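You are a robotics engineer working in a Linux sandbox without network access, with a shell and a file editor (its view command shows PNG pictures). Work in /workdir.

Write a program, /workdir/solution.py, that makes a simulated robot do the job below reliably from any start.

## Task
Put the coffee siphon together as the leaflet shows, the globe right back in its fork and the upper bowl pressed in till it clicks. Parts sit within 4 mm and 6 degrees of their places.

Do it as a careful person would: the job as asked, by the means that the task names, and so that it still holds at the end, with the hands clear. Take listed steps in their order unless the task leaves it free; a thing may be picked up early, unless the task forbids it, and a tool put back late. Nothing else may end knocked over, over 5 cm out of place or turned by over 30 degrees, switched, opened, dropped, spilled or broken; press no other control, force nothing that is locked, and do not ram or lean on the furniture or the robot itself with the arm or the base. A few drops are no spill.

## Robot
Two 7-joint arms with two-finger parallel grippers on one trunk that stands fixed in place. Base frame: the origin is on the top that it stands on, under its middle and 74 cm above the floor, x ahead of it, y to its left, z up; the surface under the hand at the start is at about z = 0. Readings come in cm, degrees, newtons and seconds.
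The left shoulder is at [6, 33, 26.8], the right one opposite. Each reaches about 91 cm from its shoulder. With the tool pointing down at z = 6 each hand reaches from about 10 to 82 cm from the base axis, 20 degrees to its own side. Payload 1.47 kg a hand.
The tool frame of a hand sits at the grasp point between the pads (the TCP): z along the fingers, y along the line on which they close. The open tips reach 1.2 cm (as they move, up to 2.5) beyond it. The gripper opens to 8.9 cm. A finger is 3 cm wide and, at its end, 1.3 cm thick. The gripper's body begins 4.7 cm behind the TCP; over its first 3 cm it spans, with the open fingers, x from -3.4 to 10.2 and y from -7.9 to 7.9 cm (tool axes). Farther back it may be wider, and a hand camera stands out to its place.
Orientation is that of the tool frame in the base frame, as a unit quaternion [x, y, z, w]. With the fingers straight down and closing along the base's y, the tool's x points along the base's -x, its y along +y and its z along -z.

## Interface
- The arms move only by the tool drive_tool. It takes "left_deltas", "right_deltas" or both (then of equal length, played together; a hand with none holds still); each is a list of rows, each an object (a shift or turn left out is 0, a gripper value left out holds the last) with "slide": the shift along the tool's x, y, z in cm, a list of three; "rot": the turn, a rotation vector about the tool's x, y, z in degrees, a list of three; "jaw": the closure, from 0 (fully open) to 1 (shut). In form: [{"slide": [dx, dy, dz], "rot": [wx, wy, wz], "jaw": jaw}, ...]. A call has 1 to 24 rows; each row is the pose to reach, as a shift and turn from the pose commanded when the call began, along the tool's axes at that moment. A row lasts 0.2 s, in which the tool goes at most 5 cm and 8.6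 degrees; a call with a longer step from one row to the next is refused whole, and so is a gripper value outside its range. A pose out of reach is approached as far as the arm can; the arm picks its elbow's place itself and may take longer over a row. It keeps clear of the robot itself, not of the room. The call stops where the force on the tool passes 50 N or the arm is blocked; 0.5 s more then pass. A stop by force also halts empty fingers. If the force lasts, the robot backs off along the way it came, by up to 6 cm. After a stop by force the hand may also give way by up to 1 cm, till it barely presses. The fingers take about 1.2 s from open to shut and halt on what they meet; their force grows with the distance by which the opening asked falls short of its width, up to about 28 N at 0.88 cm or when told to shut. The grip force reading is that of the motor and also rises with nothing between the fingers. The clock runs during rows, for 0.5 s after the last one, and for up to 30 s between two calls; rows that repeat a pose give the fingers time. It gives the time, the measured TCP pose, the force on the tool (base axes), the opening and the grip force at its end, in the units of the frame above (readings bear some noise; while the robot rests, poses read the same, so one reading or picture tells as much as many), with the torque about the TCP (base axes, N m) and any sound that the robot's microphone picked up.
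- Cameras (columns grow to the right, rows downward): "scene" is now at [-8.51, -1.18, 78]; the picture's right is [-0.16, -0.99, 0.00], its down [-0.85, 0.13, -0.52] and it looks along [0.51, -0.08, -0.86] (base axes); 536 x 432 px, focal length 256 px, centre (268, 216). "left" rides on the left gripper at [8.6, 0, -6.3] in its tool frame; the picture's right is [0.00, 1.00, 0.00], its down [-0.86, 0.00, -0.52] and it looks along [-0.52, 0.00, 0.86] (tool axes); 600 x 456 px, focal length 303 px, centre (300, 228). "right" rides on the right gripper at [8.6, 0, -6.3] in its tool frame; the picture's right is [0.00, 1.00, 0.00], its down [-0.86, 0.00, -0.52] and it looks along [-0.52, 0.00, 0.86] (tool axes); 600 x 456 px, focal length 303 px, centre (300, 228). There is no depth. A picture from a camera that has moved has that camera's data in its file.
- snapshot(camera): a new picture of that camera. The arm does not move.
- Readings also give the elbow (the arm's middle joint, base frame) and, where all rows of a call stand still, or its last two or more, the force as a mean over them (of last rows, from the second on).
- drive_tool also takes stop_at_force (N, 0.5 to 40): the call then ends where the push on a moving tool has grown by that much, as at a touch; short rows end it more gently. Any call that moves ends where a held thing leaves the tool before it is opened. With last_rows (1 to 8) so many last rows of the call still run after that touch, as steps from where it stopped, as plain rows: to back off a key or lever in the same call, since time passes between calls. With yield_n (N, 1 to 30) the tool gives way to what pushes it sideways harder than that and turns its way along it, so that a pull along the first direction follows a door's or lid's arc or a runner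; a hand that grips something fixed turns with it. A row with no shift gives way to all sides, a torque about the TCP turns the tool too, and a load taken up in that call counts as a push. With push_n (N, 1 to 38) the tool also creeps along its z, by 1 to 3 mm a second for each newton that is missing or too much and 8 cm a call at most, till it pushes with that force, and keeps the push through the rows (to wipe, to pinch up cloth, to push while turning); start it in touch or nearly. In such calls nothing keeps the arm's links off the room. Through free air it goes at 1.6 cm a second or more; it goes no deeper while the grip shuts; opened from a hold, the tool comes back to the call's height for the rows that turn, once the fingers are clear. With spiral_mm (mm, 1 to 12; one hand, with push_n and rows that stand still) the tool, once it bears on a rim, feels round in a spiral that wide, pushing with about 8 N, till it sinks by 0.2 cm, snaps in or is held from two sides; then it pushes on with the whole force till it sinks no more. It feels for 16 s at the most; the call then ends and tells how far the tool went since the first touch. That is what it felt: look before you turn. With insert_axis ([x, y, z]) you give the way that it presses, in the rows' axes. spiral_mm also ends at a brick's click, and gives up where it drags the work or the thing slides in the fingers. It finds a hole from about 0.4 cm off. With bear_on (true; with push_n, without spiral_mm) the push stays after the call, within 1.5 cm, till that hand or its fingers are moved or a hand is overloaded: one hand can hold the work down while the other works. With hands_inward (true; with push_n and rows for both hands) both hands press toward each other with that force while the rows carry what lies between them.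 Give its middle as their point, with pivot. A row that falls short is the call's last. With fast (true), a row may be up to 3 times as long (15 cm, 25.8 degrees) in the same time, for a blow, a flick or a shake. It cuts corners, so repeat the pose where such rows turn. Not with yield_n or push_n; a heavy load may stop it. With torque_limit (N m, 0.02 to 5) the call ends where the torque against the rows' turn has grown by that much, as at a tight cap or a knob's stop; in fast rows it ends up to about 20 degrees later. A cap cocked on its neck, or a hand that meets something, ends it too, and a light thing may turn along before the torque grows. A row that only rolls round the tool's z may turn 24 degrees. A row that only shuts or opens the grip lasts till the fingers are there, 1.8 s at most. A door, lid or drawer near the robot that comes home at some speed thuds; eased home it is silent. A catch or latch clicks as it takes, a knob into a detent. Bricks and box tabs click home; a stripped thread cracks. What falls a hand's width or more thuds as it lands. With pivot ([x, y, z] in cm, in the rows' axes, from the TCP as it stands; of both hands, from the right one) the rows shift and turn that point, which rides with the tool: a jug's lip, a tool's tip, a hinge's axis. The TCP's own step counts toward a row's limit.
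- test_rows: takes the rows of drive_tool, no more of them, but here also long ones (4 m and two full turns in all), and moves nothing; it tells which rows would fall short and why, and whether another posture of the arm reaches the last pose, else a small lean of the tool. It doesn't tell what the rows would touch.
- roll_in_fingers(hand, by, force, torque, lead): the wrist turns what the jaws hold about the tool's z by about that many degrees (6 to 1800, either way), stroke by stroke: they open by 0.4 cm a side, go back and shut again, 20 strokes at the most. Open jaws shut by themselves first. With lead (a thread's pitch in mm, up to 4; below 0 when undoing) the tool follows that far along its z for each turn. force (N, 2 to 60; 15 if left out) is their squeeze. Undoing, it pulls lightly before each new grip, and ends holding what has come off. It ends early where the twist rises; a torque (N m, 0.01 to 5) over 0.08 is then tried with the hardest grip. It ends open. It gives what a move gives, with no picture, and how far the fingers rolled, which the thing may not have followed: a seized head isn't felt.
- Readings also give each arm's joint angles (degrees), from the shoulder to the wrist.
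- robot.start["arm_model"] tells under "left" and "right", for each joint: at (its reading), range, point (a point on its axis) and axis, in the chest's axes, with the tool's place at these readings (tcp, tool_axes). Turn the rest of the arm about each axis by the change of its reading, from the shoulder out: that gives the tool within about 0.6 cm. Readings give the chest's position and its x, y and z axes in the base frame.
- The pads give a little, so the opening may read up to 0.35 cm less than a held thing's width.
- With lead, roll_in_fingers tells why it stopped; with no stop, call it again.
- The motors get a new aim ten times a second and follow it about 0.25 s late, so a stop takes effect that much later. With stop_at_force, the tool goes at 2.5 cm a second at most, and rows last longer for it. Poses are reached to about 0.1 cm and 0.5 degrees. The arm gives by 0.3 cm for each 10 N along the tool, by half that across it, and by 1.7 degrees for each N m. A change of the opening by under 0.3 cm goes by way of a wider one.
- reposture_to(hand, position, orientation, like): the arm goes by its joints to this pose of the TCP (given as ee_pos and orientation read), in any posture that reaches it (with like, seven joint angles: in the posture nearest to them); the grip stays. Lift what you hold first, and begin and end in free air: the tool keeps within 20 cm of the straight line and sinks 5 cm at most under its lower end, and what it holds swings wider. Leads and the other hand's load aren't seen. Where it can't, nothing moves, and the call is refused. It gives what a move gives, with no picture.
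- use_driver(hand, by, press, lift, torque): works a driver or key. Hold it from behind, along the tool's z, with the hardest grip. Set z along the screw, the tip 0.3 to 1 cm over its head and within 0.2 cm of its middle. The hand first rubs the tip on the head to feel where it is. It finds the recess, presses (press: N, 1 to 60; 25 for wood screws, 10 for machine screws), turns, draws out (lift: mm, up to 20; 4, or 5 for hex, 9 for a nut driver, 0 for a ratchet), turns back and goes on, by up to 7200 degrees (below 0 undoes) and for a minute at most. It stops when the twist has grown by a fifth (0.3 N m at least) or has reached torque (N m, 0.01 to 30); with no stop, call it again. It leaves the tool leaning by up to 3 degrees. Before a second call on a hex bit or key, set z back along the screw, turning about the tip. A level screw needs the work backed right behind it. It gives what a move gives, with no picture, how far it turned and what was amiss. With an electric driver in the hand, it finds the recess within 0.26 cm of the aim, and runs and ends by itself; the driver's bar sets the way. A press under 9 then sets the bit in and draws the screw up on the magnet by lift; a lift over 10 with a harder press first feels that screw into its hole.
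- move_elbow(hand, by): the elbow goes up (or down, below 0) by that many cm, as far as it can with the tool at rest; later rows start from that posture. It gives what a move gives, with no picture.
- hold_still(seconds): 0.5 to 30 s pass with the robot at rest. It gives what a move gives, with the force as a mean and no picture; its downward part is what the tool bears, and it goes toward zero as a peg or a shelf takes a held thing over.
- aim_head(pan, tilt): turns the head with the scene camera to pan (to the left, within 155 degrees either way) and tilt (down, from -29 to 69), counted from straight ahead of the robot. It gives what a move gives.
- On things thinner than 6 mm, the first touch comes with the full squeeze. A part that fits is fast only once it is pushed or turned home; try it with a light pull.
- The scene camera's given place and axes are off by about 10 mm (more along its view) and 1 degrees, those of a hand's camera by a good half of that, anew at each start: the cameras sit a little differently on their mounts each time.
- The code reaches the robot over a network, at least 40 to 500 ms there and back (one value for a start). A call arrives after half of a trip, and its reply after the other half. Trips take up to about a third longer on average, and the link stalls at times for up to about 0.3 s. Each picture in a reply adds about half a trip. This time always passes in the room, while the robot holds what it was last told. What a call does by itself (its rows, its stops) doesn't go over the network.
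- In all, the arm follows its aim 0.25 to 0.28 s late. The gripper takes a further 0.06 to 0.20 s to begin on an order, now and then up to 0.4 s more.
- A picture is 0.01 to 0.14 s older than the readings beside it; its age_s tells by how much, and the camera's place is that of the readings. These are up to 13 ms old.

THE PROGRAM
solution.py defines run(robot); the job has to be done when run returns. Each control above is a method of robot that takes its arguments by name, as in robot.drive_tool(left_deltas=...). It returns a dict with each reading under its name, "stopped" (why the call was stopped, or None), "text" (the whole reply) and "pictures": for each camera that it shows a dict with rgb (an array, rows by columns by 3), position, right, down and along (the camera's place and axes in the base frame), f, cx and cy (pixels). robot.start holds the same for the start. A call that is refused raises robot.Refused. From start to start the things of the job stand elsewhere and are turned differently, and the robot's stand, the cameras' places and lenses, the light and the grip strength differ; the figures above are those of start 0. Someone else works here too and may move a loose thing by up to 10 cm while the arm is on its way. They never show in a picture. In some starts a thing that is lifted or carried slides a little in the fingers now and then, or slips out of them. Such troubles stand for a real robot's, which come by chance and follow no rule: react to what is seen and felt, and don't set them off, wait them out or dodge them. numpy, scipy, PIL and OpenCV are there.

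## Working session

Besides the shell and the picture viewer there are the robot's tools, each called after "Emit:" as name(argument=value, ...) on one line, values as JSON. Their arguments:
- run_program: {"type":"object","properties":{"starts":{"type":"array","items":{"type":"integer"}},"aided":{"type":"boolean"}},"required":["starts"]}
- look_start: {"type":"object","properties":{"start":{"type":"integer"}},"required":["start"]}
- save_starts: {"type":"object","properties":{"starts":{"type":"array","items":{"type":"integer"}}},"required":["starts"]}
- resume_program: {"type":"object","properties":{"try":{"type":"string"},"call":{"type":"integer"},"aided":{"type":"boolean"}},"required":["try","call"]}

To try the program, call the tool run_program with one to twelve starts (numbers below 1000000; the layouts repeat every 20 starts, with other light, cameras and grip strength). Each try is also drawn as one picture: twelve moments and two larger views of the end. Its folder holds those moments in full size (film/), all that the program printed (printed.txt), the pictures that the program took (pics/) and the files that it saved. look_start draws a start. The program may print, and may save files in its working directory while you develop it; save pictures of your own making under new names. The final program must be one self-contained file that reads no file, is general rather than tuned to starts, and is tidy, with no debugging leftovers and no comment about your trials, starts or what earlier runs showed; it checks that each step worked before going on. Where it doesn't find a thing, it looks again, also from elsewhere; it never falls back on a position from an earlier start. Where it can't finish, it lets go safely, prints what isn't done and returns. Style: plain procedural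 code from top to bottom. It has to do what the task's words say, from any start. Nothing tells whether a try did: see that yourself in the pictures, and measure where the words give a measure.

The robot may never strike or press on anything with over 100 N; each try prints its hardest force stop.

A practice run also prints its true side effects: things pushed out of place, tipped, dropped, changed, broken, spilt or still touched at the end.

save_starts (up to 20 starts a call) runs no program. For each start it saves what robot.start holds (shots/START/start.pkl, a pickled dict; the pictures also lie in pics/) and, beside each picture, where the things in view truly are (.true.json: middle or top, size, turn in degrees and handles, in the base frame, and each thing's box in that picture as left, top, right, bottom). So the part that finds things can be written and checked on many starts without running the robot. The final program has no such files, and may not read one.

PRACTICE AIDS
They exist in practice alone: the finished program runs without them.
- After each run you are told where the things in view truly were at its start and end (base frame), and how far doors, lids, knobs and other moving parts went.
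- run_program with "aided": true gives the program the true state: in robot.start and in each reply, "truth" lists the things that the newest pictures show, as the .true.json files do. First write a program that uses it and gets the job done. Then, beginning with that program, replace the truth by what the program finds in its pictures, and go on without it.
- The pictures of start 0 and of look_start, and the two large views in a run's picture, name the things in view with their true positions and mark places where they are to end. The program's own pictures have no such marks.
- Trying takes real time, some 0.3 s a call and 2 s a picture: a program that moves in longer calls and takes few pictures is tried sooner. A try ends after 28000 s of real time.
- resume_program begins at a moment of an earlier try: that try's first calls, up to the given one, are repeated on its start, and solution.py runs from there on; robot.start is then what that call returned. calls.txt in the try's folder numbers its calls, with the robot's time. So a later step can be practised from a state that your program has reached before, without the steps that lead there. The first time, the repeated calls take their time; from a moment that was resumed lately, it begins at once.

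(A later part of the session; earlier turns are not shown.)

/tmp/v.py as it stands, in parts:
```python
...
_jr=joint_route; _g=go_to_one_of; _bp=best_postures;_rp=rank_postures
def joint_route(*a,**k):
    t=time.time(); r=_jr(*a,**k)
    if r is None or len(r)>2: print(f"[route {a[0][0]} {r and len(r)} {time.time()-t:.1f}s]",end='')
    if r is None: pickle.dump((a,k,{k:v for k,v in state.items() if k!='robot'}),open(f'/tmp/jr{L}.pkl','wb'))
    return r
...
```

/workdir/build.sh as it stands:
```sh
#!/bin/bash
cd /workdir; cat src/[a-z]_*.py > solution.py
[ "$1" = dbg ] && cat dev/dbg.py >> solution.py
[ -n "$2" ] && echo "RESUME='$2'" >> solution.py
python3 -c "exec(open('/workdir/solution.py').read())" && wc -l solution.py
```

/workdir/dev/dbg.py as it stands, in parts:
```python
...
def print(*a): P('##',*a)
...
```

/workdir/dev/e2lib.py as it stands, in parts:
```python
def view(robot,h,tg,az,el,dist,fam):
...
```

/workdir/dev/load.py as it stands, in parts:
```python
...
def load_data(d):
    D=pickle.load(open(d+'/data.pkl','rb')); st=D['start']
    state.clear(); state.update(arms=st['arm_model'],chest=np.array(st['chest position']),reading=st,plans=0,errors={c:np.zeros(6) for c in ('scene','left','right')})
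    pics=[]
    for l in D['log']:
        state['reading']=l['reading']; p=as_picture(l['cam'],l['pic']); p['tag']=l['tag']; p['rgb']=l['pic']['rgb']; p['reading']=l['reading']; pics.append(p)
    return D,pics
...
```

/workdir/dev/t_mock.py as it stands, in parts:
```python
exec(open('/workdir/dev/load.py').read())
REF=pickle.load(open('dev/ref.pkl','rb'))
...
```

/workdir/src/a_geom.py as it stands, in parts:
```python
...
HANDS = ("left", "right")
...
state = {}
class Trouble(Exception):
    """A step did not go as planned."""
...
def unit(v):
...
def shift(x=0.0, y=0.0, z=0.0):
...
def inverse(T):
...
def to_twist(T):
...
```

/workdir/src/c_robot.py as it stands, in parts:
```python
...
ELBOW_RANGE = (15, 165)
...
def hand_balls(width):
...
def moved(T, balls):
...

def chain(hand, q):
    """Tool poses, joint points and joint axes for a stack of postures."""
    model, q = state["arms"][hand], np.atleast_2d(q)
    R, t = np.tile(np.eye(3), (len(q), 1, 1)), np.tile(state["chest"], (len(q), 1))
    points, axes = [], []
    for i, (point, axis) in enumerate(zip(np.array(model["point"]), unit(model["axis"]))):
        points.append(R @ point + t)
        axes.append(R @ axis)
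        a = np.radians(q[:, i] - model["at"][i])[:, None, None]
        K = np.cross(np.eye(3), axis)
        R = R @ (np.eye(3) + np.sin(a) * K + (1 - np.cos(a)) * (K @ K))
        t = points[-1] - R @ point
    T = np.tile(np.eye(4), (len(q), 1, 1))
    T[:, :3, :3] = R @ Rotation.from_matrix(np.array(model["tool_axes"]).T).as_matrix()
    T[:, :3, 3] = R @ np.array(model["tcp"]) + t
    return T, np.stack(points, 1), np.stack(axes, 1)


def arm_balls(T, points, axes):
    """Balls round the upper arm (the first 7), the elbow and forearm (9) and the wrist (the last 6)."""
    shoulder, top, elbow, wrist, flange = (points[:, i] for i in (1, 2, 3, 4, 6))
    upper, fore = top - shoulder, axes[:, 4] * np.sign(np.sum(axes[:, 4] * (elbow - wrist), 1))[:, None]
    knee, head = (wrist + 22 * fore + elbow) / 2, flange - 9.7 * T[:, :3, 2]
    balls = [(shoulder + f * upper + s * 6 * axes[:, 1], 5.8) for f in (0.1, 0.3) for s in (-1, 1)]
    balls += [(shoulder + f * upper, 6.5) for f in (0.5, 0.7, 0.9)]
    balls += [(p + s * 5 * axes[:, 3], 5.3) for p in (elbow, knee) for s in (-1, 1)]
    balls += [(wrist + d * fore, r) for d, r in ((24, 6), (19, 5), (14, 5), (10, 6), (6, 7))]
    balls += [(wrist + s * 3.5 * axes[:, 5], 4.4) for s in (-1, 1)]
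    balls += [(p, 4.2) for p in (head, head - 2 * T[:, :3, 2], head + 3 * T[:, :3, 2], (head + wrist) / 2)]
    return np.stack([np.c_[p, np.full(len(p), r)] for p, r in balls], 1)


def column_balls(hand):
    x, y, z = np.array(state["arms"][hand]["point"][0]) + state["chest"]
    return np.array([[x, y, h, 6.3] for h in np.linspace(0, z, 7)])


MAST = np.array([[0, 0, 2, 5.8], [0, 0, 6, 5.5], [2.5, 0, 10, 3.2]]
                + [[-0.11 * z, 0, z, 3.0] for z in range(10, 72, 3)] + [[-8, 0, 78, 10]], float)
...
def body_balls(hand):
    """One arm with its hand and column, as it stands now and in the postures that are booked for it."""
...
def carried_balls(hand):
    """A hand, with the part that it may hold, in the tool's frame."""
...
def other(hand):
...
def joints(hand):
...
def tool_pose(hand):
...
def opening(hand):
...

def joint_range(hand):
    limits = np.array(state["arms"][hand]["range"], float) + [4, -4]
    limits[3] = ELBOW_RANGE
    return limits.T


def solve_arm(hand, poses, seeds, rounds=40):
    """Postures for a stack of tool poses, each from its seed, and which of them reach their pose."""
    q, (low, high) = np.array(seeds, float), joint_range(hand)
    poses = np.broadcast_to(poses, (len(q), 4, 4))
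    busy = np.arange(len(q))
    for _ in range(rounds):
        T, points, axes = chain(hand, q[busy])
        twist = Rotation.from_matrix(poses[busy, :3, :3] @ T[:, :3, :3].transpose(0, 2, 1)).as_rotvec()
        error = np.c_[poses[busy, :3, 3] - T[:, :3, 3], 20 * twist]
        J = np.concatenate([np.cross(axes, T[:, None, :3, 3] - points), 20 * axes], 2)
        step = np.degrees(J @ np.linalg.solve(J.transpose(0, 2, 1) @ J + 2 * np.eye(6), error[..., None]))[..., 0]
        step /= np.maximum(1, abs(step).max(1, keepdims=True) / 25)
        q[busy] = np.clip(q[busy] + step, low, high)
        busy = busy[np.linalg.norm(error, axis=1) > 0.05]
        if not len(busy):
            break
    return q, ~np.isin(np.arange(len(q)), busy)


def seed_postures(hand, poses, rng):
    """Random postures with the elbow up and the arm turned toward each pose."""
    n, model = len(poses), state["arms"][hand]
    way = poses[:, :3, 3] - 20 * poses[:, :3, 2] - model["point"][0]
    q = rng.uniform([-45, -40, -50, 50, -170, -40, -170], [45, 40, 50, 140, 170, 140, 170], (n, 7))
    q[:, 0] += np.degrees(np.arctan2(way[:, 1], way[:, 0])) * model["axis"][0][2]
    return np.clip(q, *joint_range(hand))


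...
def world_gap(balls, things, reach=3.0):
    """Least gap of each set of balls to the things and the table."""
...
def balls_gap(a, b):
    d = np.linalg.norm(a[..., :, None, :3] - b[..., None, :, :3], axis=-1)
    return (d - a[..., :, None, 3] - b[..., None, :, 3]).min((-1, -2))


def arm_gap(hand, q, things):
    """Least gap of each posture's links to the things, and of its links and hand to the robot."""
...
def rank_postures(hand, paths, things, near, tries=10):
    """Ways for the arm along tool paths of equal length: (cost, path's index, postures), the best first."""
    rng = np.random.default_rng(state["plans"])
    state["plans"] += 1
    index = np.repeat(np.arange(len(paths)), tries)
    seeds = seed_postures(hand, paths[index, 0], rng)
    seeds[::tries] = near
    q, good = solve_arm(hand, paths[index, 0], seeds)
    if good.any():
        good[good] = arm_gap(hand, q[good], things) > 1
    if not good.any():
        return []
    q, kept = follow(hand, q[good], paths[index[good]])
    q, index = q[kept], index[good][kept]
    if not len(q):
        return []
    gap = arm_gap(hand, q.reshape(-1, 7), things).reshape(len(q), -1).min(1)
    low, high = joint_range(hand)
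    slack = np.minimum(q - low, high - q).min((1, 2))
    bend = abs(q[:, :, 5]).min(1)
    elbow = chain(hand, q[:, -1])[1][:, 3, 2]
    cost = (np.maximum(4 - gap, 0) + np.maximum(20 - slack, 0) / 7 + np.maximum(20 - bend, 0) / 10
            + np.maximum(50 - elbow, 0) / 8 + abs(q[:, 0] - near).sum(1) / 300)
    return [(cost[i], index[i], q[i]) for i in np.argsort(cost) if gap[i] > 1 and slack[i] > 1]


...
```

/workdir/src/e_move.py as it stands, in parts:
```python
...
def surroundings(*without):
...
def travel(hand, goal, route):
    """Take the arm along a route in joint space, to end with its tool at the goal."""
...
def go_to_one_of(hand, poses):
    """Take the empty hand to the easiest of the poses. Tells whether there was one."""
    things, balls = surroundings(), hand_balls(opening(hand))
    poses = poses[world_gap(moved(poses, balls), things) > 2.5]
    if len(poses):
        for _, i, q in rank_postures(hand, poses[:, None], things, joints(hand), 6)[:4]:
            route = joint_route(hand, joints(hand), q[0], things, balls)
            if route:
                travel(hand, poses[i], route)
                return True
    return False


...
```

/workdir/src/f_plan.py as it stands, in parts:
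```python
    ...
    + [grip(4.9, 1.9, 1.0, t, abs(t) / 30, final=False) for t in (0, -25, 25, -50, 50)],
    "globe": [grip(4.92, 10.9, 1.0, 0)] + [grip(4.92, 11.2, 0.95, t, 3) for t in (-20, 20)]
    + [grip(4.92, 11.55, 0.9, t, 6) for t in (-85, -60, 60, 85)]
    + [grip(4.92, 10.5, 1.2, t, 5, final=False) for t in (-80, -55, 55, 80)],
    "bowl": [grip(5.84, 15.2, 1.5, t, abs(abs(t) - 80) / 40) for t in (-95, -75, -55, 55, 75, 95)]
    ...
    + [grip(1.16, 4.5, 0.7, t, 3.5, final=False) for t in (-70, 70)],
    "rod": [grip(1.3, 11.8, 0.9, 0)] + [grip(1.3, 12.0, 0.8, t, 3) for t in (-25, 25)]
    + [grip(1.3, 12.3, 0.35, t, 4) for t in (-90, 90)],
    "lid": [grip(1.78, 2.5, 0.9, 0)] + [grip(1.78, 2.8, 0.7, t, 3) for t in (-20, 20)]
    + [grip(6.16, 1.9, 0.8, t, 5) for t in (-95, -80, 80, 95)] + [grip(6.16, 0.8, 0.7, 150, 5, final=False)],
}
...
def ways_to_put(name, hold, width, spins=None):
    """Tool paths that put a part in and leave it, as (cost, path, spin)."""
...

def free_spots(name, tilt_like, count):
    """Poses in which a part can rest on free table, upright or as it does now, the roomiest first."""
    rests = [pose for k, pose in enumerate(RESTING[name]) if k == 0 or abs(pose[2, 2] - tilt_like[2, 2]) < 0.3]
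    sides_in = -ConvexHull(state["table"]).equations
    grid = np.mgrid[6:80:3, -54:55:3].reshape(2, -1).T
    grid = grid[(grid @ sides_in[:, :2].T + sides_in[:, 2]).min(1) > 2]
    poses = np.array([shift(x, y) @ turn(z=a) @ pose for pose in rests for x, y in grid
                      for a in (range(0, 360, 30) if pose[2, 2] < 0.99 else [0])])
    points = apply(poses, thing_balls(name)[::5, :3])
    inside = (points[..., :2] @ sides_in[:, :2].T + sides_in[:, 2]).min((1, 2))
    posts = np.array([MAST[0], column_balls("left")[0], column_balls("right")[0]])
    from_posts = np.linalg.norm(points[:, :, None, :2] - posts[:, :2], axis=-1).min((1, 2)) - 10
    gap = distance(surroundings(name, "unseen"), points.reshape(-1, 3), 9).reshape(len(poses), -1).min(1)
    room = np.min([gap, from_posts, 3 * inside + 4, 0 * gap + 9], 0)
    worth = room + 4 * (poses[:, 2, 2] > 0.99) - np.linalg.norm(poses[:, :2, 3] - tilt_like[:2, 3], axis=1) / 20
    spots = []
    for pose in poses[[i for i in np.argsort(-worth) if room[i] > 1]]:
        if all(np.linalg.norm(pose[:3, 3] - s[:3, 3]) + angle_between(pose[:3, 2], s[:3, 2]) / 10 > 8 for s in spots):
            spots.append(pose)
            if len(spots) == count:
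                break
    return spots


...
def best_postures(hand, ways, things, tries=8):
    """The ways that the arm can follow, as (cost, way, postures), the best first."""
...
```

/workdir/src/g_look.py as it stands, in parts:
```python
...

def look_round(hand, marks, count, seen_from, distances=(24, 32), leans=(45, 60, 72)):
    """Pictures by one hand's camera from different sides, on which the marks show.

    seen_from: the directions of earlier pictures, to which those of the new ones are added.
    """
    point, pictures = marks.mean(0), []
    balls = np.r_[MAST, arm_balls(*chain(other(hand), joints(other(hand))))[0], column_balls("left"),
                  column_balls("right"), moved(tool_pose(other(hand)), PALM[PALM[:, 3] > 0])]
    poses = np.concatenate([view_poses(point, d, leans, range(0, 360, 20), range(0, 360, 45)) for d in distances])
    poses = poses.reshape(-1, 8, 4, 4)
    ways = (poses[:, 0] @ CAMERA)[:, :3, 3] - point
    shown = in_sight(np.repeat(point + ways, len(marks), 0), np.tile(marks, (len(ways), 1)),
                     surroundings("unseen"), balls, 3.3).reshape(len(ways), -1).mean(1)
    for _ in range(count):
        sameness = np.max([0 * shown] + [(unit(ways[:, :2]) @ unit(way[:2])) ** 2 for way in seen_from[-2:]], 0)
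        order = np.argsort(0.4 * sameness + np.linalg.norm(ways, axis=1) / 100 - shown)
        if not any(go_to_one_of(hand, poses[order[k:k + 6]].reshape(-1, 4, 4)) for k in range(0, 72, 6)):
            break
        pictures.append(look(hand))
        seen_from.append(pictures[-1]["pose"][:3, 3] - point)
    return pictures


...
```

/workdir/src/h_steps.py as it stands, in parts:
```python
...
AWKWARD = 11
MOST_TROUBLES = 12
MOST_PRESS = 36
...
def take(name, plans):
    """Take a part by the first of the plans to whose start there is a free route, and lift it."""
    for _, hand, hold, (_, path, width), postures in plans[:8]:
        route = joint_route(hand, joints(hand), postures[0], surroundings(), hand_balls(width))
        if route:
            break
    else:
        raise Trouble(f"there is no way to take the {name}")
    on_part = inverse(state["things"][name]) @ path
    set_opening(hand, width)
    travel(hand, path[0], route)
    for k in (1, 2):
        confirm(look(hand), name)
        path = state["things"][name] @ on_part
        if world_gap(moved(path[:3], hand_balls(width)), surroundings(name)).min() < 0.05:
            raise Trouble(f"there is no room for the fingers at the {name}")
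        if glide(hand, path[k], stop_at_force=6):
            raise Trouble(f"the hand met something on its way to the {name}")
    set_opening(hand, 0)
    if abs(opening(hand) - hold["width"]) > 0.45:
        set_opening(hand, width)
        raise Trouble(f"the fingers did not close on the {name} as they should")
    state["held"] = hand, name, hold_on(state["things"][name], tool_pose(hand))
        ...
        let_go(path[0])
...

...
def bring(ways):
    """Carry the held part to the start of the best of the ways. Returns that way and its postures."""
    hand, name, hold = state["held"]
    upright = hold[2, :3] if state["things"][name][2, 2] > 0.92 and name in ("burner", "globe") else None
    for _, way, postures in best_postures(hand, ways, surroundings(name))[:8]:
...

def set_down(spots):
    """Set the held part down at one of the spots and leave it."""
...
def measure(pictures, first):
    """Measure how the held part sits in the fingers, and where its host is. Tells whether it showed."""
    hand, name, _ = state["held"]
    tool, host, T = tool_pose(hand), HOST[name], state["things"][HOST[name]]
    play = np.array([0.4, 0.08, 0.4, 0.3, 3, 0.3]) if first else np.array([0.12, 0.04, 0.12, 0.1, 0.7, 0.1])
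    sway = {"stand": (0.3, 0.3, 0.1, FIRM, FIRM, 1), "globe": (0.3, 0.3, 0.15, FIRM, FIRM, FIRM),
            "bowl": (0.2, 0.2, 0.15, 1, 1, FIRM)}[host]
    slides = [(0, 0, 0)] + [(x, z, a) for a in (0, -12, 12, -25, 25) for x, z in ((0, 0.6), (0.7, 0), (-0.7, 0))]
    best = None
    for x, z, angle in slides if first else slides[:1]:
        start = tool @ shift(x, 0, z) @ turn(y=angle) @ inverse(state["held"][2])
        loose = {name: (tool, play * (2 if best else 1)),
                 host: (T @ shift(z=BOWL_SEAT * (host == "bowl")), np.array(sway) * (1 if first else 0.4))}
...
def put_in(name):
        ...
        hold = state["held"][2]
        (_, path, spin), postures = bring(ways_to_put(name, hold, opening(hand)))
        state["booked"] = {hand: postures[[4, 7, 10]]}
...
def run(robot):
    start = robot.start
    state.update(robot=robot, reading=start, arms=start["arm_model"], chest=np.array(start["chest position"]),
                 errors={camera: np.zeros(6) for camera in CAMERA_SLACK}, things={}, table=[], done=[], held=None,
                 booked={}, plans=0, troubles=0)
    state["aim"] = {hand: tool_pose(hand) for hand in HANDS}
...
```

```bash
cd /workdir && python3 - <<'E'
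def sub(p,a,b):
    s=open(p).read(); assert a in s,(p,a); open(p,'w').write(s.replace(a,b))
p='src/c_robot.py'; s=open(p).read()
a=s.index('def chain('); b=s.index('def arm_balls')
s=s[:a]+'''def arm_model(given, chest):
    """An arm's model in the base frame, with each joint's turn as three matrices: 1, sine and 1 - cosine."""
    points, axes = np.array(given["point"]) + chest, unit(given["axis"])
    K = np.zeros((7, 4, 4))
    K[:, :3, :3] = np.cross(np.eye(3), axes[:, None])
    K[:, :3, 3] = np.cross(points, axes)
    tool = shift(*(given["tcp"] + chest))
    tool[:3, :3] = Rotation.from_matrix(np.array(given["tool_axes"]).T).as_matrix()
    limits = np.array(given["range"], float) + [4, -4]
    limits[3] = ELBOW_RANGE
    return {"at": np.array(given["at"]), "K": K, "tool": tool, "limits": limits.T,
            "lines": np.stack([np.c_[points, np.ones(7)], np.c_[axes, np.zeros(7)]], 2)}


def chain(hand, q):
    """Tool poses, joint points and joint axes for a stack of postures."""
    model = state["arms"][hand]
    a = np.radians(np.atleast_2d(q) - model["at"])[..., None, None]
    frames = np.eye(4) + np.sin(a) * model["K"] + (1 - np.cos(a)) * (model["K"] @ model["K"])
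    for i in range(1, 7):
        frames[:, i] = frames[:, i - 1] @ frames[:, i]
    lines = frames @ model["lines"]
    return frames[:, 6] @ model["tool"], lines[..., :3, 0], lines[..., :3, 1]


'''+s[b:]
s=s.replace('''    return np.stack([np.c_[p, np.full(len(p), r)] for p, r in balls], 1)
''','''    centres, radii = zip(*balls)
    return np.dstack([np.stack(centres, 1), np.tile(radii, (len(T), 1))])
''')
s=s.replace('''    x, y, z = np.array(state["arms"][hand]["point"][0]) + state["chest"]
''','''    x, y, z = state["arms"][hand]["lines"][0, :3, 0]
''')
a=s.index('def joint_range('); b=s.index('def solve_arm')
s=s[:a]+s[b:]
s=s.replace('joint_range(hand)','state["arms"][hand]["limits"]')
s=s.replace('''    n, model = len(poses), state["arms"][hand]
    way = poses[:, :3, 3] - 20 * poses[:, :3, 2] - model["point"][0]
''','''    n, (shoulder, axis) = len(poses), state["arms"][hand]["lines"][0, :3].T
    way = poses[:, :3, 3] - 20 * poses[:, :3, 2] - shoulder
''').replace('* model["axis"][0][2]','* axis[2]')
s=s.replace('''    d = np.linalg.norm(a[..., :, None, :3] - b[..., None, :, :3], axis=-1)
    return (d - a[..., :, None, 3] - b[..., None, :, 3]).min((-1, -2))
''','''    """Least gap between two sets of balls, or between those of two stacks of sets."""
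    p, q = a[..., :3], b[..., :3]
    squared = np.sum(p * p, -1)[..., None] + np.sum(q * q, -1)[..., None, :] - 2 * p @ np.swapaxes(q, -1, -2)
    return (np.sqrt(abs(squared)) - a[..., :, None, 3] - b[..., None, :, 3]).min((-1, -2))
''')
s=s.replace('abs(q[:, 0] - near).sum(1) / 300)','abs(q[:, 0] - near).sum(1) / 200)')
a=s.index('def joint_route(')
s=s[:a]+'''def joint_route(hand, start, goal, things, load, attempts):
    """A free route in joint space for the arm with these balls at its tool, or None.

    Where the straight one is blocked, a tree is grown from each end in so many attempts.
    """
    def room(q):
        balls = moved(chain(hand, q)[0], load)
        return np.min([world_gap(balls, things) - 2.5, arm_gap(hand, q, things) - 2,
                       balls_gap(balls[:, ::12], np.r_[MAST, column_balls(hand), body_balls(other(hand))]) - 1], 0)

    ends = np.array([start, goal])
    excused = np.maximum(-room(ends), 0) + 0.1

    def advance(a, b):
        """The last posture on the straight way from a to b before anything comes too near."""
        q = np.linspace(a, b, int(abs(b - a).max() / 2) + 2)
        excuse = (excused * np.clip(1.3 - abs(q[:, None] - ends).max(2) / 15, 0, 1)).max(1)
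        for first in range(1, len(q), 12):
            blocked = np.flatnonzero(room(q[first:first + 12]) + excuse[first:first + 12] < 0)
            if len(blocked):
                return q[max(first + blocked[0] - 3, 0)]
        return b

    if advance(start, goal) is goal:
        return [start, goal]
    if not attempts:
        return None
    rng, lifts = np.random.default_rng(state["plans"]), np.repeat([10, 22], 2)
    seeds = start + rng.uniform(0, 1, (attempts, 1)) * (goal - start) + rng.normal(0, 15, (attempts, 7))
    seeds[:4] = start, goal, start, goal
    poses = chain(hand, seeds)[0]
    poses[:4, 2, 3] += lifts
    poses[4:, :3, 3] += rng.uniform(0.2, 1, (attempts - 4, 1)) * (
        rng.uniform([20, -35, 25], [60, 35, 60], (attempts - 4, 3)) - poses[4:, :3, 3])
    trees = [[[start]], [[goal]]]
    for attempt, target in enumerate(solve_arm(hand, poses, seeds, 12)[0]):
        grown, fixed = trees[attempt % 2], trees[1 - attempt % 2]
        branch = min(grown, key=lambda b: np.linalg.norm(b[-1] - target))
        node = advance(branch[-1], target)
        if abs(node - branch[-1]).max() < 3:
            continue
        grown.append(branch + [node])
        branch = min(fixed, key=lambda b: np.linalg.norm(b[-1] - node))
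        reached = advance(branch[-1], node)
        if reached is node:
            left = (grown[-1] + branch[::-1])[::-1 if attempt % 2 else 1]
            route = [left.pop(0)]
            while left:
                k = next(k for k in range(len(left))[::-1] if k == 0 or advance(route[-1], left[k]) is left[k])
                route, left = route + [left[k]], left[k + 1:]
            return route
        fixed.append(branch + [reached])
    return None


def first_route(options, things):
    """Of (cost, hand, posture, balls at the tool), the best first, one that can be reached: (index, route)."""
    near_best = [k for k, option in enumerate(options[:10]) if option[0] < options[0][0] + 1]
    for k, attempts in [(k, 0) for k in near_best] + [(k, 60) for k in range(min(len(options), 8))]:
        _, hand, posture, load = options[k]
        route = joint_route(hand, joints(hand), posture, things, load, attempts)
        if route:
            return k, route
    return None, None


'''
open(p,'w').write(s)
p='src/e_move.py'
sub(p,'''    if len(poses):
        for _, i, q in rank_postures(hand, poses[:, None], things, joints(hand), 6)[:4]:
            route = joint_route(hand, joints(hand), q[0], things, balls)
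            if route:
                travel(hand, poses[i], route)
                return True
    return False
''','''    ranked = rank_postures(hand, poses[:, None], things, joints(hand), 6)[:3] if len(poses) else []
    k, route = first_route([(cost, hand, q[0], balls) for cost, _, q in ranked], things)
    if route:
        travel(hand, poses[ranked[k][1]], route)
    return bool(route)
''')
p='src/h_steps.py'
sub(p,'''    for _, hand, hold, (_, path, width), postures in plans[:8]:
        route = joint_route(hand, joints(hand), postures[0], surroundings(), hand_balls(width))
        if route:
            break
    else:
        raise Trouble(f"there is no way to take the {name}")
''','''    k, route = first_route([(cost, hand, q[0], hand_balls(way[2])) for cost, hand, _, way, q in plans], surroundings())
    if not route:
        raise Trouble(f"there is no way to take the {name}")
    _, hand, hold, (_, path, width), _ = plans[k]
''')
s=open(p).read()
a=s.index('    hand, name, hold = state["held"]\n    upright'); b=s.index('def set_down')
s=s[:a]+'''    hand, name, _ = state["held"]
    ranked, load = best_postures(hand, ways, surroundings(name)), carried_balls(hand)
    k, route = first_route([(cost, hand, q[0], load) for cost, _, q in ranked], surroundings(name))
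    if not route:
        raise Trouble(f"there is no way to carry the {name} on")
    travel(hand, ranked[k][1][1][0], route)
    return ranked[k][1:]


'''+s[b:]
s=s.replace('''    state.update(robot=robot, reading=start, arms=start["arm_model"], chest=np.array(start["chest position"]),
''','''    state.update(robot=robot, reading=start,
                 arms={hand: arm_model(start["arm_model"][hand], np.array(start["chest position"])) for hand in HANDS},
''')
s=s.replace('''bring(ways_to_put(name, hold, opening(hand)))''','''bring(own_side_first(hand, ways_to_put(name, hold, opening(hand))))''')
open(p,'w').write(s)
p='src/f_plan.py'
sub(p,'''def free_spots(''','''def own_side_first(hand, ways):
    """The ways, with more cost on those in which the wrist crosses over into the other arm's view."""
    side = 1 if hand == "left" else -1
    return [(cost + 2 * max(side * path[7][1, 2], 0), path, spin) for cost, path, spin in ways]


def free_spots(''')
sub('src/g_look.py','distances=(24, 32), leans=(45, 60, 72)','distances=(24, 32, 42), leans=(45, 60, 72)')
sub('src/g_look.py','poses[order[k:k + 6]].reshape(-1, 4, 4)) for k in range(0, 72, 6))','poses[group].reshape(-1, 4, 4))\n                   for group in np.split(order, [6, 12, 20, 30, 42, 58, 80, 110]))')
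sub('dev/load.py',"arms=st['arm_model'],chest=np.array(st['chest position']),","arms={h:arm_model(st['arm_model'][h],np.array(st['chest position'])) for h in HANDS},booked={},held=None,done=[],")
E
cat > /tmp/w.py <<'E'
exec(open('/workdir/dev/load.py').read())
REF=pickle.load(open('dev/ref.pkl','rb')); D,pics=load_data(REF[3]['dir'])
for p in pics[:4]:
    state['reading']=p['reading']; print([to_twist(inverse(tool_pose(h))@chain(h,joints(h))[0][0]) for h in HANDS])
E
python3 /tmp/w.py; sed -i 's/if r is None or len(r)>2: print/if a[5] and (r is None or len(r)>3): print/; s/if L==0: pstats.*//' /tmp/v.py; cp /tmp/v.py dev/t_mock2.py
export OMP_NUM_THREADS=1 OPENBLAS_NUM_THREADS=1; (for L in 0 7 1 3; do python3 /tmp/v.py $L; done > /tmp/a.txt 2>&1 & for L in 19 15 14 4; do python3 /tmp/v.py $L; done > /tmp/b.txt 2>&1; wait); cat /tmp/a.txt /tmp/b.txt | cut -c1-700 | grep -v '^$'
```

```text
[array([ 0.03,  0.02, -0.01, -0.02,  0.  ,  0.08]), array([ 0.04,  0.01, -0.01, -0.09, -0.07,  0.01])]
[array([ 0.01, -0.03, -0.04,  0.19, -0.03, -0.02]), array([ 0.05, -0.03, -0.01, -0.01, -0.01,  0.03])]
[array([-0.04, -0.03,  0.01, -0.02, -0.06, -0.05]), array([ 0.05, -0.03, -0.01, -0.01, -0.01, -0.08])]
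[array([-0.04, -0.05,  0.01,  0.08, -0.05,  0.05]), array([ 0.05, -0.03, -0.01, -0.01, -0.01,  0.03])]
0 | burner l t42 c6.5 [route r None 1.9s][no]| globe r t-0 c1.8 [no][route l 6 0.7s][route l 4 0.5s]| bowl r t-90 c8.5 -> [ 54. -27.   2.] | bowl r t-75 c2.6 [route r 4 0.5s]| rod r t-0 c2.5 [no][no][route l 4 0.4s]| lid r t-0 c2.4 The siphon is put together.
   calls 240 sim 386 cpu 54
7 | burner l t42 c10.9 [no][no][no][route r None 1.2s][route r 4 0.5s][no][no][route r None 1.2s][route r None 1.2s][route r 4 0.9s][route l 5 0.3s]| globe l t20 c6.1 | bowl r t75 c4.2 [no][route l None 1.5s][route l None 1.5s][route l None 1.0s][no][route l None 1.2s][route l None 1.2s][route l None 0.9s][route l None 1.0s][route l None 1.3s][no][route l None 1.2s][route l None 1.4s][route l None 1.1s][no][route l 4 0.9s]| rod r t-0 c4.4 [no][route l None 1.1s][route l None 1.3s][no][route l 4 0.6s]| lid r t20 c5.3 [route l 4 1.1s]The siphon is put together.
   calls 237 sim 389 cpu 67
1 | burner r t42 c6.5 | globe r t-0 c1.4 [no]| bowl r t70 c9.0 [route r 4 0.2s]| rod r t-0 c1.7 | lid r t-0 c3.0 The siphon is put together.
   calls 207 sim 327 cpu 25
3 | burner r t42 c7.4 [route l 5 1.1s][no][route l 5 0.7s]| globe r t-0 c2.7 [route r 4 0.3s][route l None 1.3s][route l None 1.2s][route l None 1.2s][no][no]| bowl l t90 c4.7 -> [24. -9.  2.] | bowl l t75 c3.2 [no]| rod r t-0 c2.3 [route l None 1.5s][route l None 1.4s][route l None 1.3s][no]| lid r t-0 c3.9 [route l 4 1.0s]The siphon is put together.
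   calls 246 sim 401 cpu 67
19 | globe r t-20 c6.7 [route r 4 0.2s]-> [ 21. -15.   6.] | burner r t42 c6.4 [no][no]| globe r t-0 c3.2 [no][no]| bowl r t-75 c3.3 | rod r t-0 c1.6 | lid r t-0 c2.1 The siphon is put together.
   calls 238 sim 386 cpu 74
15 | burner r t42 c6.0 [route r 4 0.3s][no]| globe r t-0 c3.3 [route r 4 1.2s][no][no][no][no]| bowl r t70 c11.2 -> [ 54. -30.   2.] | bowl r t75 c3.2 | rod r t-0 c1.9 | lid r t-0 c1.9 The siphon is put together.
   calls 233 sim 375 cpu 112
14 | burner r t42 c5.5 [route l 4 0.9s]| globe r t-0 c2.5 [route l 5 1.9s][route l None 1.4s][route l None 1.4s][route l None 1.5s][no]| bowl l t-90 c8.0 Trouble: the fingers did not close on the bowl as they should.
   calls 125 sim 201 cpu 40
4 | burner r t42 c6.6 [route r 4 0.2s][route l 5 0.5s]| globe r t-0 c1.6 [route l 4 0.6s]| bowl r t-90 c8.0 -> [ 57. -30.   2.] | bowl r t-75 c3.0 | rod l t-0 c2.6 [no][route r None 1.2s][no][no][route r None 0.9s][route r 4 0.4s]| lid l t-0 c2.4 [route r None 1.0s][route r None 0.7s][route r 4 0.5s]The siphon is put together.
   calls 253 sim 410 cpu 57
```

```bash
cd /workdir && sed -i 's/grip(4.92, 11.2, 0.95, t, 3)/grip(4.92, 11.2, 0.95, t, 5)/; s/grip(1.3, 12.0, 0.8, t, 3)/grip(1.3, 12.0, 0.8, t, 5)/; s/grip(1.78, 2.8, 0.7, t, 3)/grip(1.78, 2.8, 0.7, t, 5)/; s/grip(1.3, 12.3, 0.35, t, 4)/grip(1.3, 12.3, 0.35, t, 6)/; s/grip(6.16, 1.9, 0.8, t, 5)/grip(6.16, 1.9, 0.8, t, 7)/; s/0.7, 150, 5, final/0.7, 150, 7, final/; s/grip(4.92, 11.55, 0.9, t, 6)/grip(4.92, 11.55, 0.9, t, 7)/; s/grip(4.92, 10.5, 1.2, t, 5, /grip(4.92, 10.5, 1.2, t, 6, /' src/f_plan.py && sed -i 's/^MOST_TROUBLES = 12/MOST_TROUBLES = 12/' src/h_steps.py && echo 'MOST_TROUBLES=3' >> dev/dbg.py && ./build.sh dbg
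```

```text
1705 solution.py
```

Emit:
run_program(starts=[42], aided=true)

```text
start 42: the program ran to its end; ended at 1018 s after 663 calls; force stops 0; side effects: none; picture: runs/016_start42/film.png
truly, at the start (base frame, cm): siphon stand middle [33.3, -14.4, 8.9], turned 122.0 degrees; spirit burner middle [62.9, -15.2, 2.3], turned -23.0 degrees; glass globe middle [58.3, -31.6, 5.6], turned -59.0 degrees; filter rod middle [32.7, 17.6, 12.1], turned 100.0 degrees; siphon lid middle [16.7, 10.0, 1.6], turned 85.0 degrees; upper bowl middle [56.8, -2.8, 2.5], turned 35.0 degrees; leaflet middle [44.4, -52.3, 13.3], turned 137.0 degrees; wooden bowl rest middle [33.5, 13.2, 5.2], turned 100.0 degrees
truly, at the end (base frame, cm): siphon stand middle [33.4, -14.4, 8.9], turned 122.0 degrees; spirit burner middle [35.0, -13.3, 3.7], turned -12.0 degrees; glass globe middle [35.1, -13.4, 12.5], turned -24.0 degrees; filter rod middle [32.7, 17.6, 12.1], turned 100.0 degrees; siphon lid middle [16.7, 10.0, 1.6], turned 85.0 degrees; upper bowl middle [56.3, -19.5, 2.5], turned 117.0 degrees; leaflet middle [44.4, -52.3, 13.3], turned 137.0 degrees
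    drive_tool right w5.88 g26.8 F[-1.6, 0.4, 28.0] M[-0.04, 0.27, 0.0] z22.48 None []
[633 t966 p91]     drive_tool right w5.88 g28.0 F[-2.5, -2.6, 29.9] M[0.01, 0.24, 0.0] z22.35 None []
[634 t967 p91]     drive_tool right w5.88 g27.7 F[-2.8, -3.6, 34.5] M[0.03, 0.33, -0.03] z22.34 None []
[635 t968 p91]     drive_tool right w5.88 g28.6 F[-0.5, -2.9, 28.4] M[-0.02, 0.2, 0.01] z21.9 None []
[636 t969 p91]     drive_tool right w5.88 g27.4 F[-3.2, -1.2, 28.7] M[0.04, 0.31, -0.04] z21.8 None []
[637 t970 p91]     drive_tool right w5.88 g27.9 F[-1.1, -1.1, 27.3] M[0.07, 0.32, -0.06] z21.69 None []
[638 t970 p91]     drive_tool right w5.88 g28.0 F[-0.5, 0.7, 26.3] M[0.08, 0.28, -0.03] z21.41 None []
[639 t971 p91]     drive_tool right w5.88 g27.4 F[-2.5, -0.7, 28.6] M[0.05, 0.3, -0.04] z21.4 None []
[640 t972 p91]     drive_tool right w5.88 g26.7 F[-1.2, -0.7, 28.1] M[-0.01, 0.24, -0.04] z21.14 None []
[641 t973 p91]     drive_tool right w5.88 g27.8 F[-0.9, 0.9, 24.7] M[0.01, 0.34, -0.08] z20.93 None []
[642 t974 p91]     drive_tool right w5.88 g27.9 F[1.7, 0.4, 28.2] M[0.04, 0.28, -0.02] z20.91 None []
[643 t975 p91]     drive_tool right w5.88 g27.5 F[1.3, -1.2, 26.6] M[0.04, 0.18, 0.01] z20.78 None []
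[644 t976 p91]     drive_tool right w5.88 g27.9 F[-0.5, 2.0, 25.2] M[-0.03, 0.2, -0.01] z20.57 None []
[645 t976 p91]     drive_tool right w5.88 g27.1 F[-0.6, -0.5, 27.7] M[0.05, 0.23, 0.01] z20.56 None []
[646 t977 p91]     drive_tool right w5.88 g27.5 F[-0.1, -0.2, 27.6] M[0.05, 0.18, -0.02] z20.35 None []
[647 t978 p91]     drive_tool right w5.88 g27.7 F[-1.2, -0.7, 27.6] M[0.05, 0.2, 0.0] z20.24 None []
[648 t979 p91]     drive_tool right w5.88 g27.5 F[-0.3, -0.9, 27.7] M[0.06, 0.23, 0.02] z20.11 None []
[649 t980 p91]     drive_tool right w5.88 g27.2 F[0.1, 1.1, -1.9] M[-0.03, -0.01, -0.02] z20.29 None []
[649 t980 p91]   insert False w5.88 g27.2 F[0.1, 1.1, -1.9] M[-0.03, -0.01, -0.02] z20.29 off [-0.09 -0.04 -2.3  -0.    0.2 ]
[650 t987 p91]     drive_tool right w5.87 g26.9 F[0.1, 0.0, -1.6] M[0.0, -0.03, 0.01] z35.52 None ['heard: pop']
[652 t991 p91] ## Trouble: the bowl does not go in.
[656 t1000 p91]   brought 0.4 [ 45.71 -25.79   0.56] w5.85 g26.6 F[-0.5, 0.0, -0.1] M[0.02, 0.0, -0.02] z12.65
[658 t1006 p91]     drive_tool right w5.85 g27.3 F[1.1, 1.3, 0.4] M[0.01, 0.0, -0.03] z3.29 stopped in row 8 (right hand): the force on the tool changed by as much as was asked; the  []
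[663 t1018 p91] ## Not in place: bowl, rod, lid.
[663 t1018 p91] real 1680
```

```bash
cd /workdir && ls && ls runs | tail -5 && ls runs/016_start42 | head -40 && wc -l src/*.py && wc -l runs/016_start42/printed.txt
```

```text
build.sh
dev
pics
runs
shots
solution.py
src
start0
tab.py
012_start17
013_start17
014_start17
015_start17
016_start42
calls.txt
film
film.png
log.pkl
pics
printed.txt
solution.py
state_100.pkl
state_155.pkl
state_212.pkl
state_445.pkl
state_45.pkl
  195 src/a_geom.py
   45 src/b_shapes.py
  299 src/c_robot.py
  186 src/d_fit.py
  172 src/d_search.py
  137 src/e_move.py
  223 src/f_plan.py
  116 src/g_look.py
  265 src/h_steps.py
 1638 total
237 runs/016_start42/printed.txt
```

```bash
cd /workdir && cat src/h_steps.py
```

```text
# ---------------------------------------------------------------- the steps

AWKWARD = 11
MOST_TROUBLES = 12
MOST_PRESS = 36

# The heights, on a part, between which it meets its host.
JOINT = {"burner": (0, 4), "globe": (6, 11), "bowl": (-2, 12), "rod": (-3, 10), "lid": (-3, 3)}


def confirm(picture, name):
    """Bring the poses of a part and of those round it up to date from a close picture."""
    near = [n for n in PARTS if n in state["things"] and n not in state["done"]
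            and np.linalg.norm(centre_of(n, state["things"][n]) - centre_of(name, state["things"][name])) < 18]
    loose = {n: on_table(n, state["things"][n], 0.6) for n in near}
    things, support = fit([picture], state["things"], loose, CLOSE_REACHES)
    for n, (share, sought) in support.items():
        if share < (0.8 * ENOUGH[n] if n == name else 0.2) and sought > (15 if n == name else 80):
            raise Trouble(f"the {n} is not where it was")
        if share > ENOUGH[n] and sought > (15 if n == name else 60):
            state["things"][n] = things[n]


def take(name, plans):
    """Take a part by the first of the plans to whose start there is a free route, and lift it."""
    k, route = first_route([(cost, hand, q[0], hand_balls(way[2])) for cost, hand, _, way, q in plans], surroundings())
    if not route:
        raise Trouble(f"there is no way to take the {name}")
    _, hand, hold, (_, path, width), _ = plans[k]
    on_part = inverse(state["things"][name]) @ path
    set_opening(hand, width)
    travel(hand, path[0], route)
    for k in (1, 2):
        confirm(look(hand), name)
        path = state["things"][name] @ on_part
        if world_gap(moved(path[:3], hand_balls(width)), surroundings(name)).min() < 0.05:
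            raise Trouble(f"there is no room for the fingers at the {name}")
        if glide(hand, path[k], stop_at_force=6):
            raise Trouble(f"the hand met something on its way to the {name}")
    set_opening(hand, 0)
    if abs(opening(hand) - hold["width"]) > 0.45:
        set_opening(hand, width)
        raise Trouble(f"the fingers did not close on the {name} as they should")
    state["held"] = hand, name, hold_on(state["things"][name], tool_pose(hand))
    if glide(hand, *path[3:], stop_at_force=10):
        glide(hand, path[2], stop_at_force=4)
        let_go(path[0])
        raise Trouble(f"the {name} did not come clear")


def let_go(away):
    """Open the fingers a little and draw the hand back to a pose."""
    hand, state["held"] = state["held"][0], None
    set_opening(hand, opening(hand) + 0.9)
    if glide(hand, away, stop_at_force=5):
        raise Trouble("the hand met something as it drew back")


def bring(ways):
    """Carry the held part to the start of the best of the ways. Returns that way and its postures."""
    hand, name, _ = state["held"]
    ranked, load = best_postures(hand, ways, surroundings(name)), carried_balls(hand)
    k, route = first_route([(cost, hand, q[0], load) for cost, _, q in ranked], surroundings(name))
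    if not route:
        raise Trouble(f"there is no way to carry the {name} on")
    travel(hand, ranked[k][1][1][0], route)
    return ranked[k][1:]


def set_down(spots):
    """Set the held part down at one of the spots and leave it."""
    hand, name, hold = state["held"]
    (_, path, _), _ = bring(ways_to_set_down(name, hold, opening(hand), spots))
    if not glide(hand, shift(z=1) @ path[3], stop_at_force=4):
        glide(hand, shift(z=-1.5) @ path[3], step=0.25, stop_at_force=3)
    let_go(tool_pose(hand) @ inverse(path[3]) @ path[-1])
    park(hand)


def effort(name, mover, T):
    """The cost of putting a part in, were the mover at this pose, or gone."""
    things = state["things"]
    state["things"] = surroundings(mover) if T is None else {**things, mover: T}
    plans = plans_to_take(name, state["things"][name])
    state["things"] = things
    return plans[0][0] if plans else np.inf


def move_aside(mover, name, limit):
    """Move a part to a free spot, if the named part can then be put in for less than the limit."""
    T, spots = state["things"][mover], []
    if mover != name and effort(name, mover, None) >= limit:
        return False
    for spot in free_spots(mover, T, 5):
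        if effort(name, mover, spot) < limit and (mover == name or effort(mover, mover, spot) < AWKWARD):
            spots.append(spot)
            plans = plans_to_take(mover, T, spots)
            if plans:
                take(mover, plans)
                set_down(spots)
                return True
    return False


def measure(pictures, first):
    """Measure how the held part sits in the fingers, and where its host is. Tells whether it showed."""
    hand, name, _ = state["held"]
    tool, host, T = tool_pose(hand), HOST[name], state["things"][HOST[name]]
    play = np.array([0.4, 0.08, 0.4, 0.3, 3, 0.3]) if first else np.array([0.12, 0.04, 0.12, 0.1, 0.7, 0.1])
    sway = {"stand": (0.3, 0.3, 0.1, FIRM, FIRM, 1), "globe": (0.3, 0.3, 0.15, FIRM, FIRM, FIRM),
            "bowl": (0.2, 0.2, 0.15, 1, 1, FIRM)}[host]
    slides = [(0, 0, 0)] + [(x, z, a) for a in (0, -12, 12, -25, 25) for x, z in ((0, 0.6), (0.7, 0), (-0.7, 0))]
    best = None
    for x, z, angle in slides if first else slides[:1]:
        start = tool @ shift(x, 0, z) @ turn(y=angle) @ inverse(state["held"][2])
        loose = {name: (tool, play * (2 if best else 1)),
                 host: (T @ shift(z=BOWL_SEAT * (host == "bowl")), np.array(sway) * (1 if first else 0.4))}
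        things, support = fit(pictures, {**state["things"], name: start}, loose, CLOSE_REACHES)
        if not best or support[name][0] > best[1][name][0] + 0.03:
            best = things, support
        if best[1][name][0] > ENOUGH[name] + 0.12:
            break
    things, support = best
    if first and support[host][0] < 0.85 * ENOUGH[host]:
        raise Trouble(f"the {host} is not where it was")
    if support[name][0] < 0.9 * ENOUGH[name] and (first or support[name][1] > 30):
        return False
    state["held"] = hand, name, hold_on(things[name], tool)
    state["things"].update(things)
    return True


def height_over(goal):
    return state["things"][state["held"][1]][2, 3] - goal[2, 3]


def press_home(hand):
    """Press the held bowl down in small steps till it clicks, and ease off. Tells whether it clicked."""
    clicked = False
    for _ in range(25):
        stopped = glide(hand, shift(z=-0.15) @ state["aim"][hand])
        clicked = "click" in state["reading"]["text"].lower()
        if clicked or stopped or state["reading"][hand + "_force"][2] > MOST_PRESS:
            break
    glide(hand, shift(z=tool_pose(hand)[2, 3] - state["aim"][hand][2, 3]) @ state["aim"][hand], step=0.3)
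    return clicked


def insert(spin):
    """Guide the held part from before its host to its place. Tells whether it got there."""
    hand, name, hold = state["held"]
    poses = way_in(name, hold, spin)
    home_in(hand, poses[1] @ hold, stop_at_force=4)
    if glide(hand, state["aim"][hand] @ inverse(tool_pose(hand)) @ poses[2] @ hold, step=0.6, stop_at_force=3):
        return False
    if not measure([look(hand), look(other(hand))], first=False):
        return False
    hold = state["held"][2]
    poses = way_in(name, hold, spin)
    home_in(hand, poses[2] @ hold, stop_at_force=3)
    beyond = shift(z=0 if name == "rod" else -0.4)
    glide(hand, beyond @ state["aim"][hand] @ inverse(tool_pose(hand)) @ poses[3] @ hold, step=0.2, stop_at_force=3)
    if name == "bowl":
        return height_over(poses[3]) < 1.2 and press_home(hand)
    return height_over(poses[3]) < 0.33


def put_in(name):
    """Put the held part in its place, watched by the other hand, and check it after letting go."""
    hand, seen_from = state["held"][0], []
    for _ in range(4):
        hold = state["held"][2]
        (_, path, spin), postures = bring(own_side_first(hand, ways_to_put(name, hold, opening(hand))))
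        state["booked"] = {hand: postures[[4, 7, 10]]}
        if glide(hand, path[2], stop_at_force=4):
            glide(hand, path[0])
        marks = np.r_[axis_marks(state["things"][name], *JOINT[name]),
                      axis_marks(seat(name), *JOINT[name])[:3 if name in PARTS[2:] else 5] if name != "rod" else
                      axis_marks(seat(name), 4, 13)]
        pictures = [look(hand)] + look_round(other(hand), marks, 2, seen_from)
        state["booked"] = {}
        if measure(pictures, first=True):
            ways = ways_to_put(name, state["held"][2], opening(hand), [spin])
            if best_postures(hand, ways, surroundings(name), 1):
                path = ways[0][1]
                if insert(spin):
                    break
            back = shift(*(tool_pose(hand) - path[7])[:2, 3] * (name in PARTS[2:])) @ path
            glide(hand, shift(z=max(back[6, 2, 3] - tool_pose(hand)[2, 3], 0)) @ tool_pose(hand), back[2], back[0],
                  stop_at_force=10)
        park(other(hand))
    else:
        raise Trouble(f"the {name} does not go in")
    let_go(tool_pose(hand) @ inverse(path[7]) @ path[-1])
    pictures = [look(hand), look(other(hand))]
    if not in_place(pictures, name):
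        pictures += look_round(other(hand), axis_marks(seat(name), 0, SHAPES[name]["box"][1][2]), 2, seen_from)
        if not in_place(pictures, name):
            raise Trouble(f"the {name} does not sit in its place")
    state["done"].append(name)
    park(other(hand))
    park(hand)


def install(name):
    """Get a part from where it is to its place; if need be, it or a neighbour is moved aside first."""
    if name not in state["things"]:
        raise Trouble(f"the {name} is nowhere to be seen")
    plans = plans_to_take(name, state["things"][name])
    if not plans or plans[0][0] > AWKWARD:
        places = np.array([state["things"][name][:3, 3], seat(name)[:3, 3]])
        later = sorted((n for n in PARTS[PARTS.index(name) + 1:] if n in state["things"]),
                       key=lambda n: distance({n: state["things"][n]}, places, 99).min())
        if any(move_aside(mover, name, plans[0][0] - 3 if plans else np.inf) for mover in (name, *later)):
            plans = plans_to_take(name, state["things"][name])
    take(name, plans)
    put_in(name)


def clear_hands():
    """Set down what is held, and take both hands out of the way."""
    state["booked"] = {}
    for hand in HANDS:
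        withdraw(hand)
    if state["held"]:
        hand, name, _ = state["held"]
        park(other(hand))
        set_down(free_spots(name, state["things"][name], 12))
    state["things"]["unseen"] = np.eye(4)
    for hand in HANDS:
        park(hand)


def give_up():
    """Leave everything at rest, with the hands empty."""
    try:
        clear_hands()
    except Trouble as trouble:
        print(f"Trouble: {trouble}.")
        if state["held"]:
            hand = state["held"][0]
            glide(hand, shift(z=-tool_pose(hand)[2, 3]) @ tool_pose(hand), step=0.5, stop_at_force=3)
            let_go(shift(z=8) @ tool_pose(hand))


def run(robot):
    start = robot.start
    state.update(robot=robot, reading=start,
                 arms={hand: arm_model(start["arm_model"][hand], np.array(start["chest position"])) for hand in HANDS},
                 errors={camera: np.zeros(6) for camera in CAMERA_SLACK}, things={}, table=[], done=[], held=None,
                 booked={}, plans=0, troubles=0)
    state["aim"] = {hand: tool_pose(hand) for hand in HANDS}
    while state["troubles"] < MOST_TROUBLES:
        try:
            clear_hands()
            survey()
            for name in PARTS[len(state["done"]):]:
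                install(name)
            print("The siphon is put together.")
            return
        except Trouble as trouble:
            print(f"Trouble: {trouble}.")
            state["troubles"] += 1
    give_up()
    print("Not in place: " + ", ".join(PARTS[len(state["done"]):]) + ".")
```

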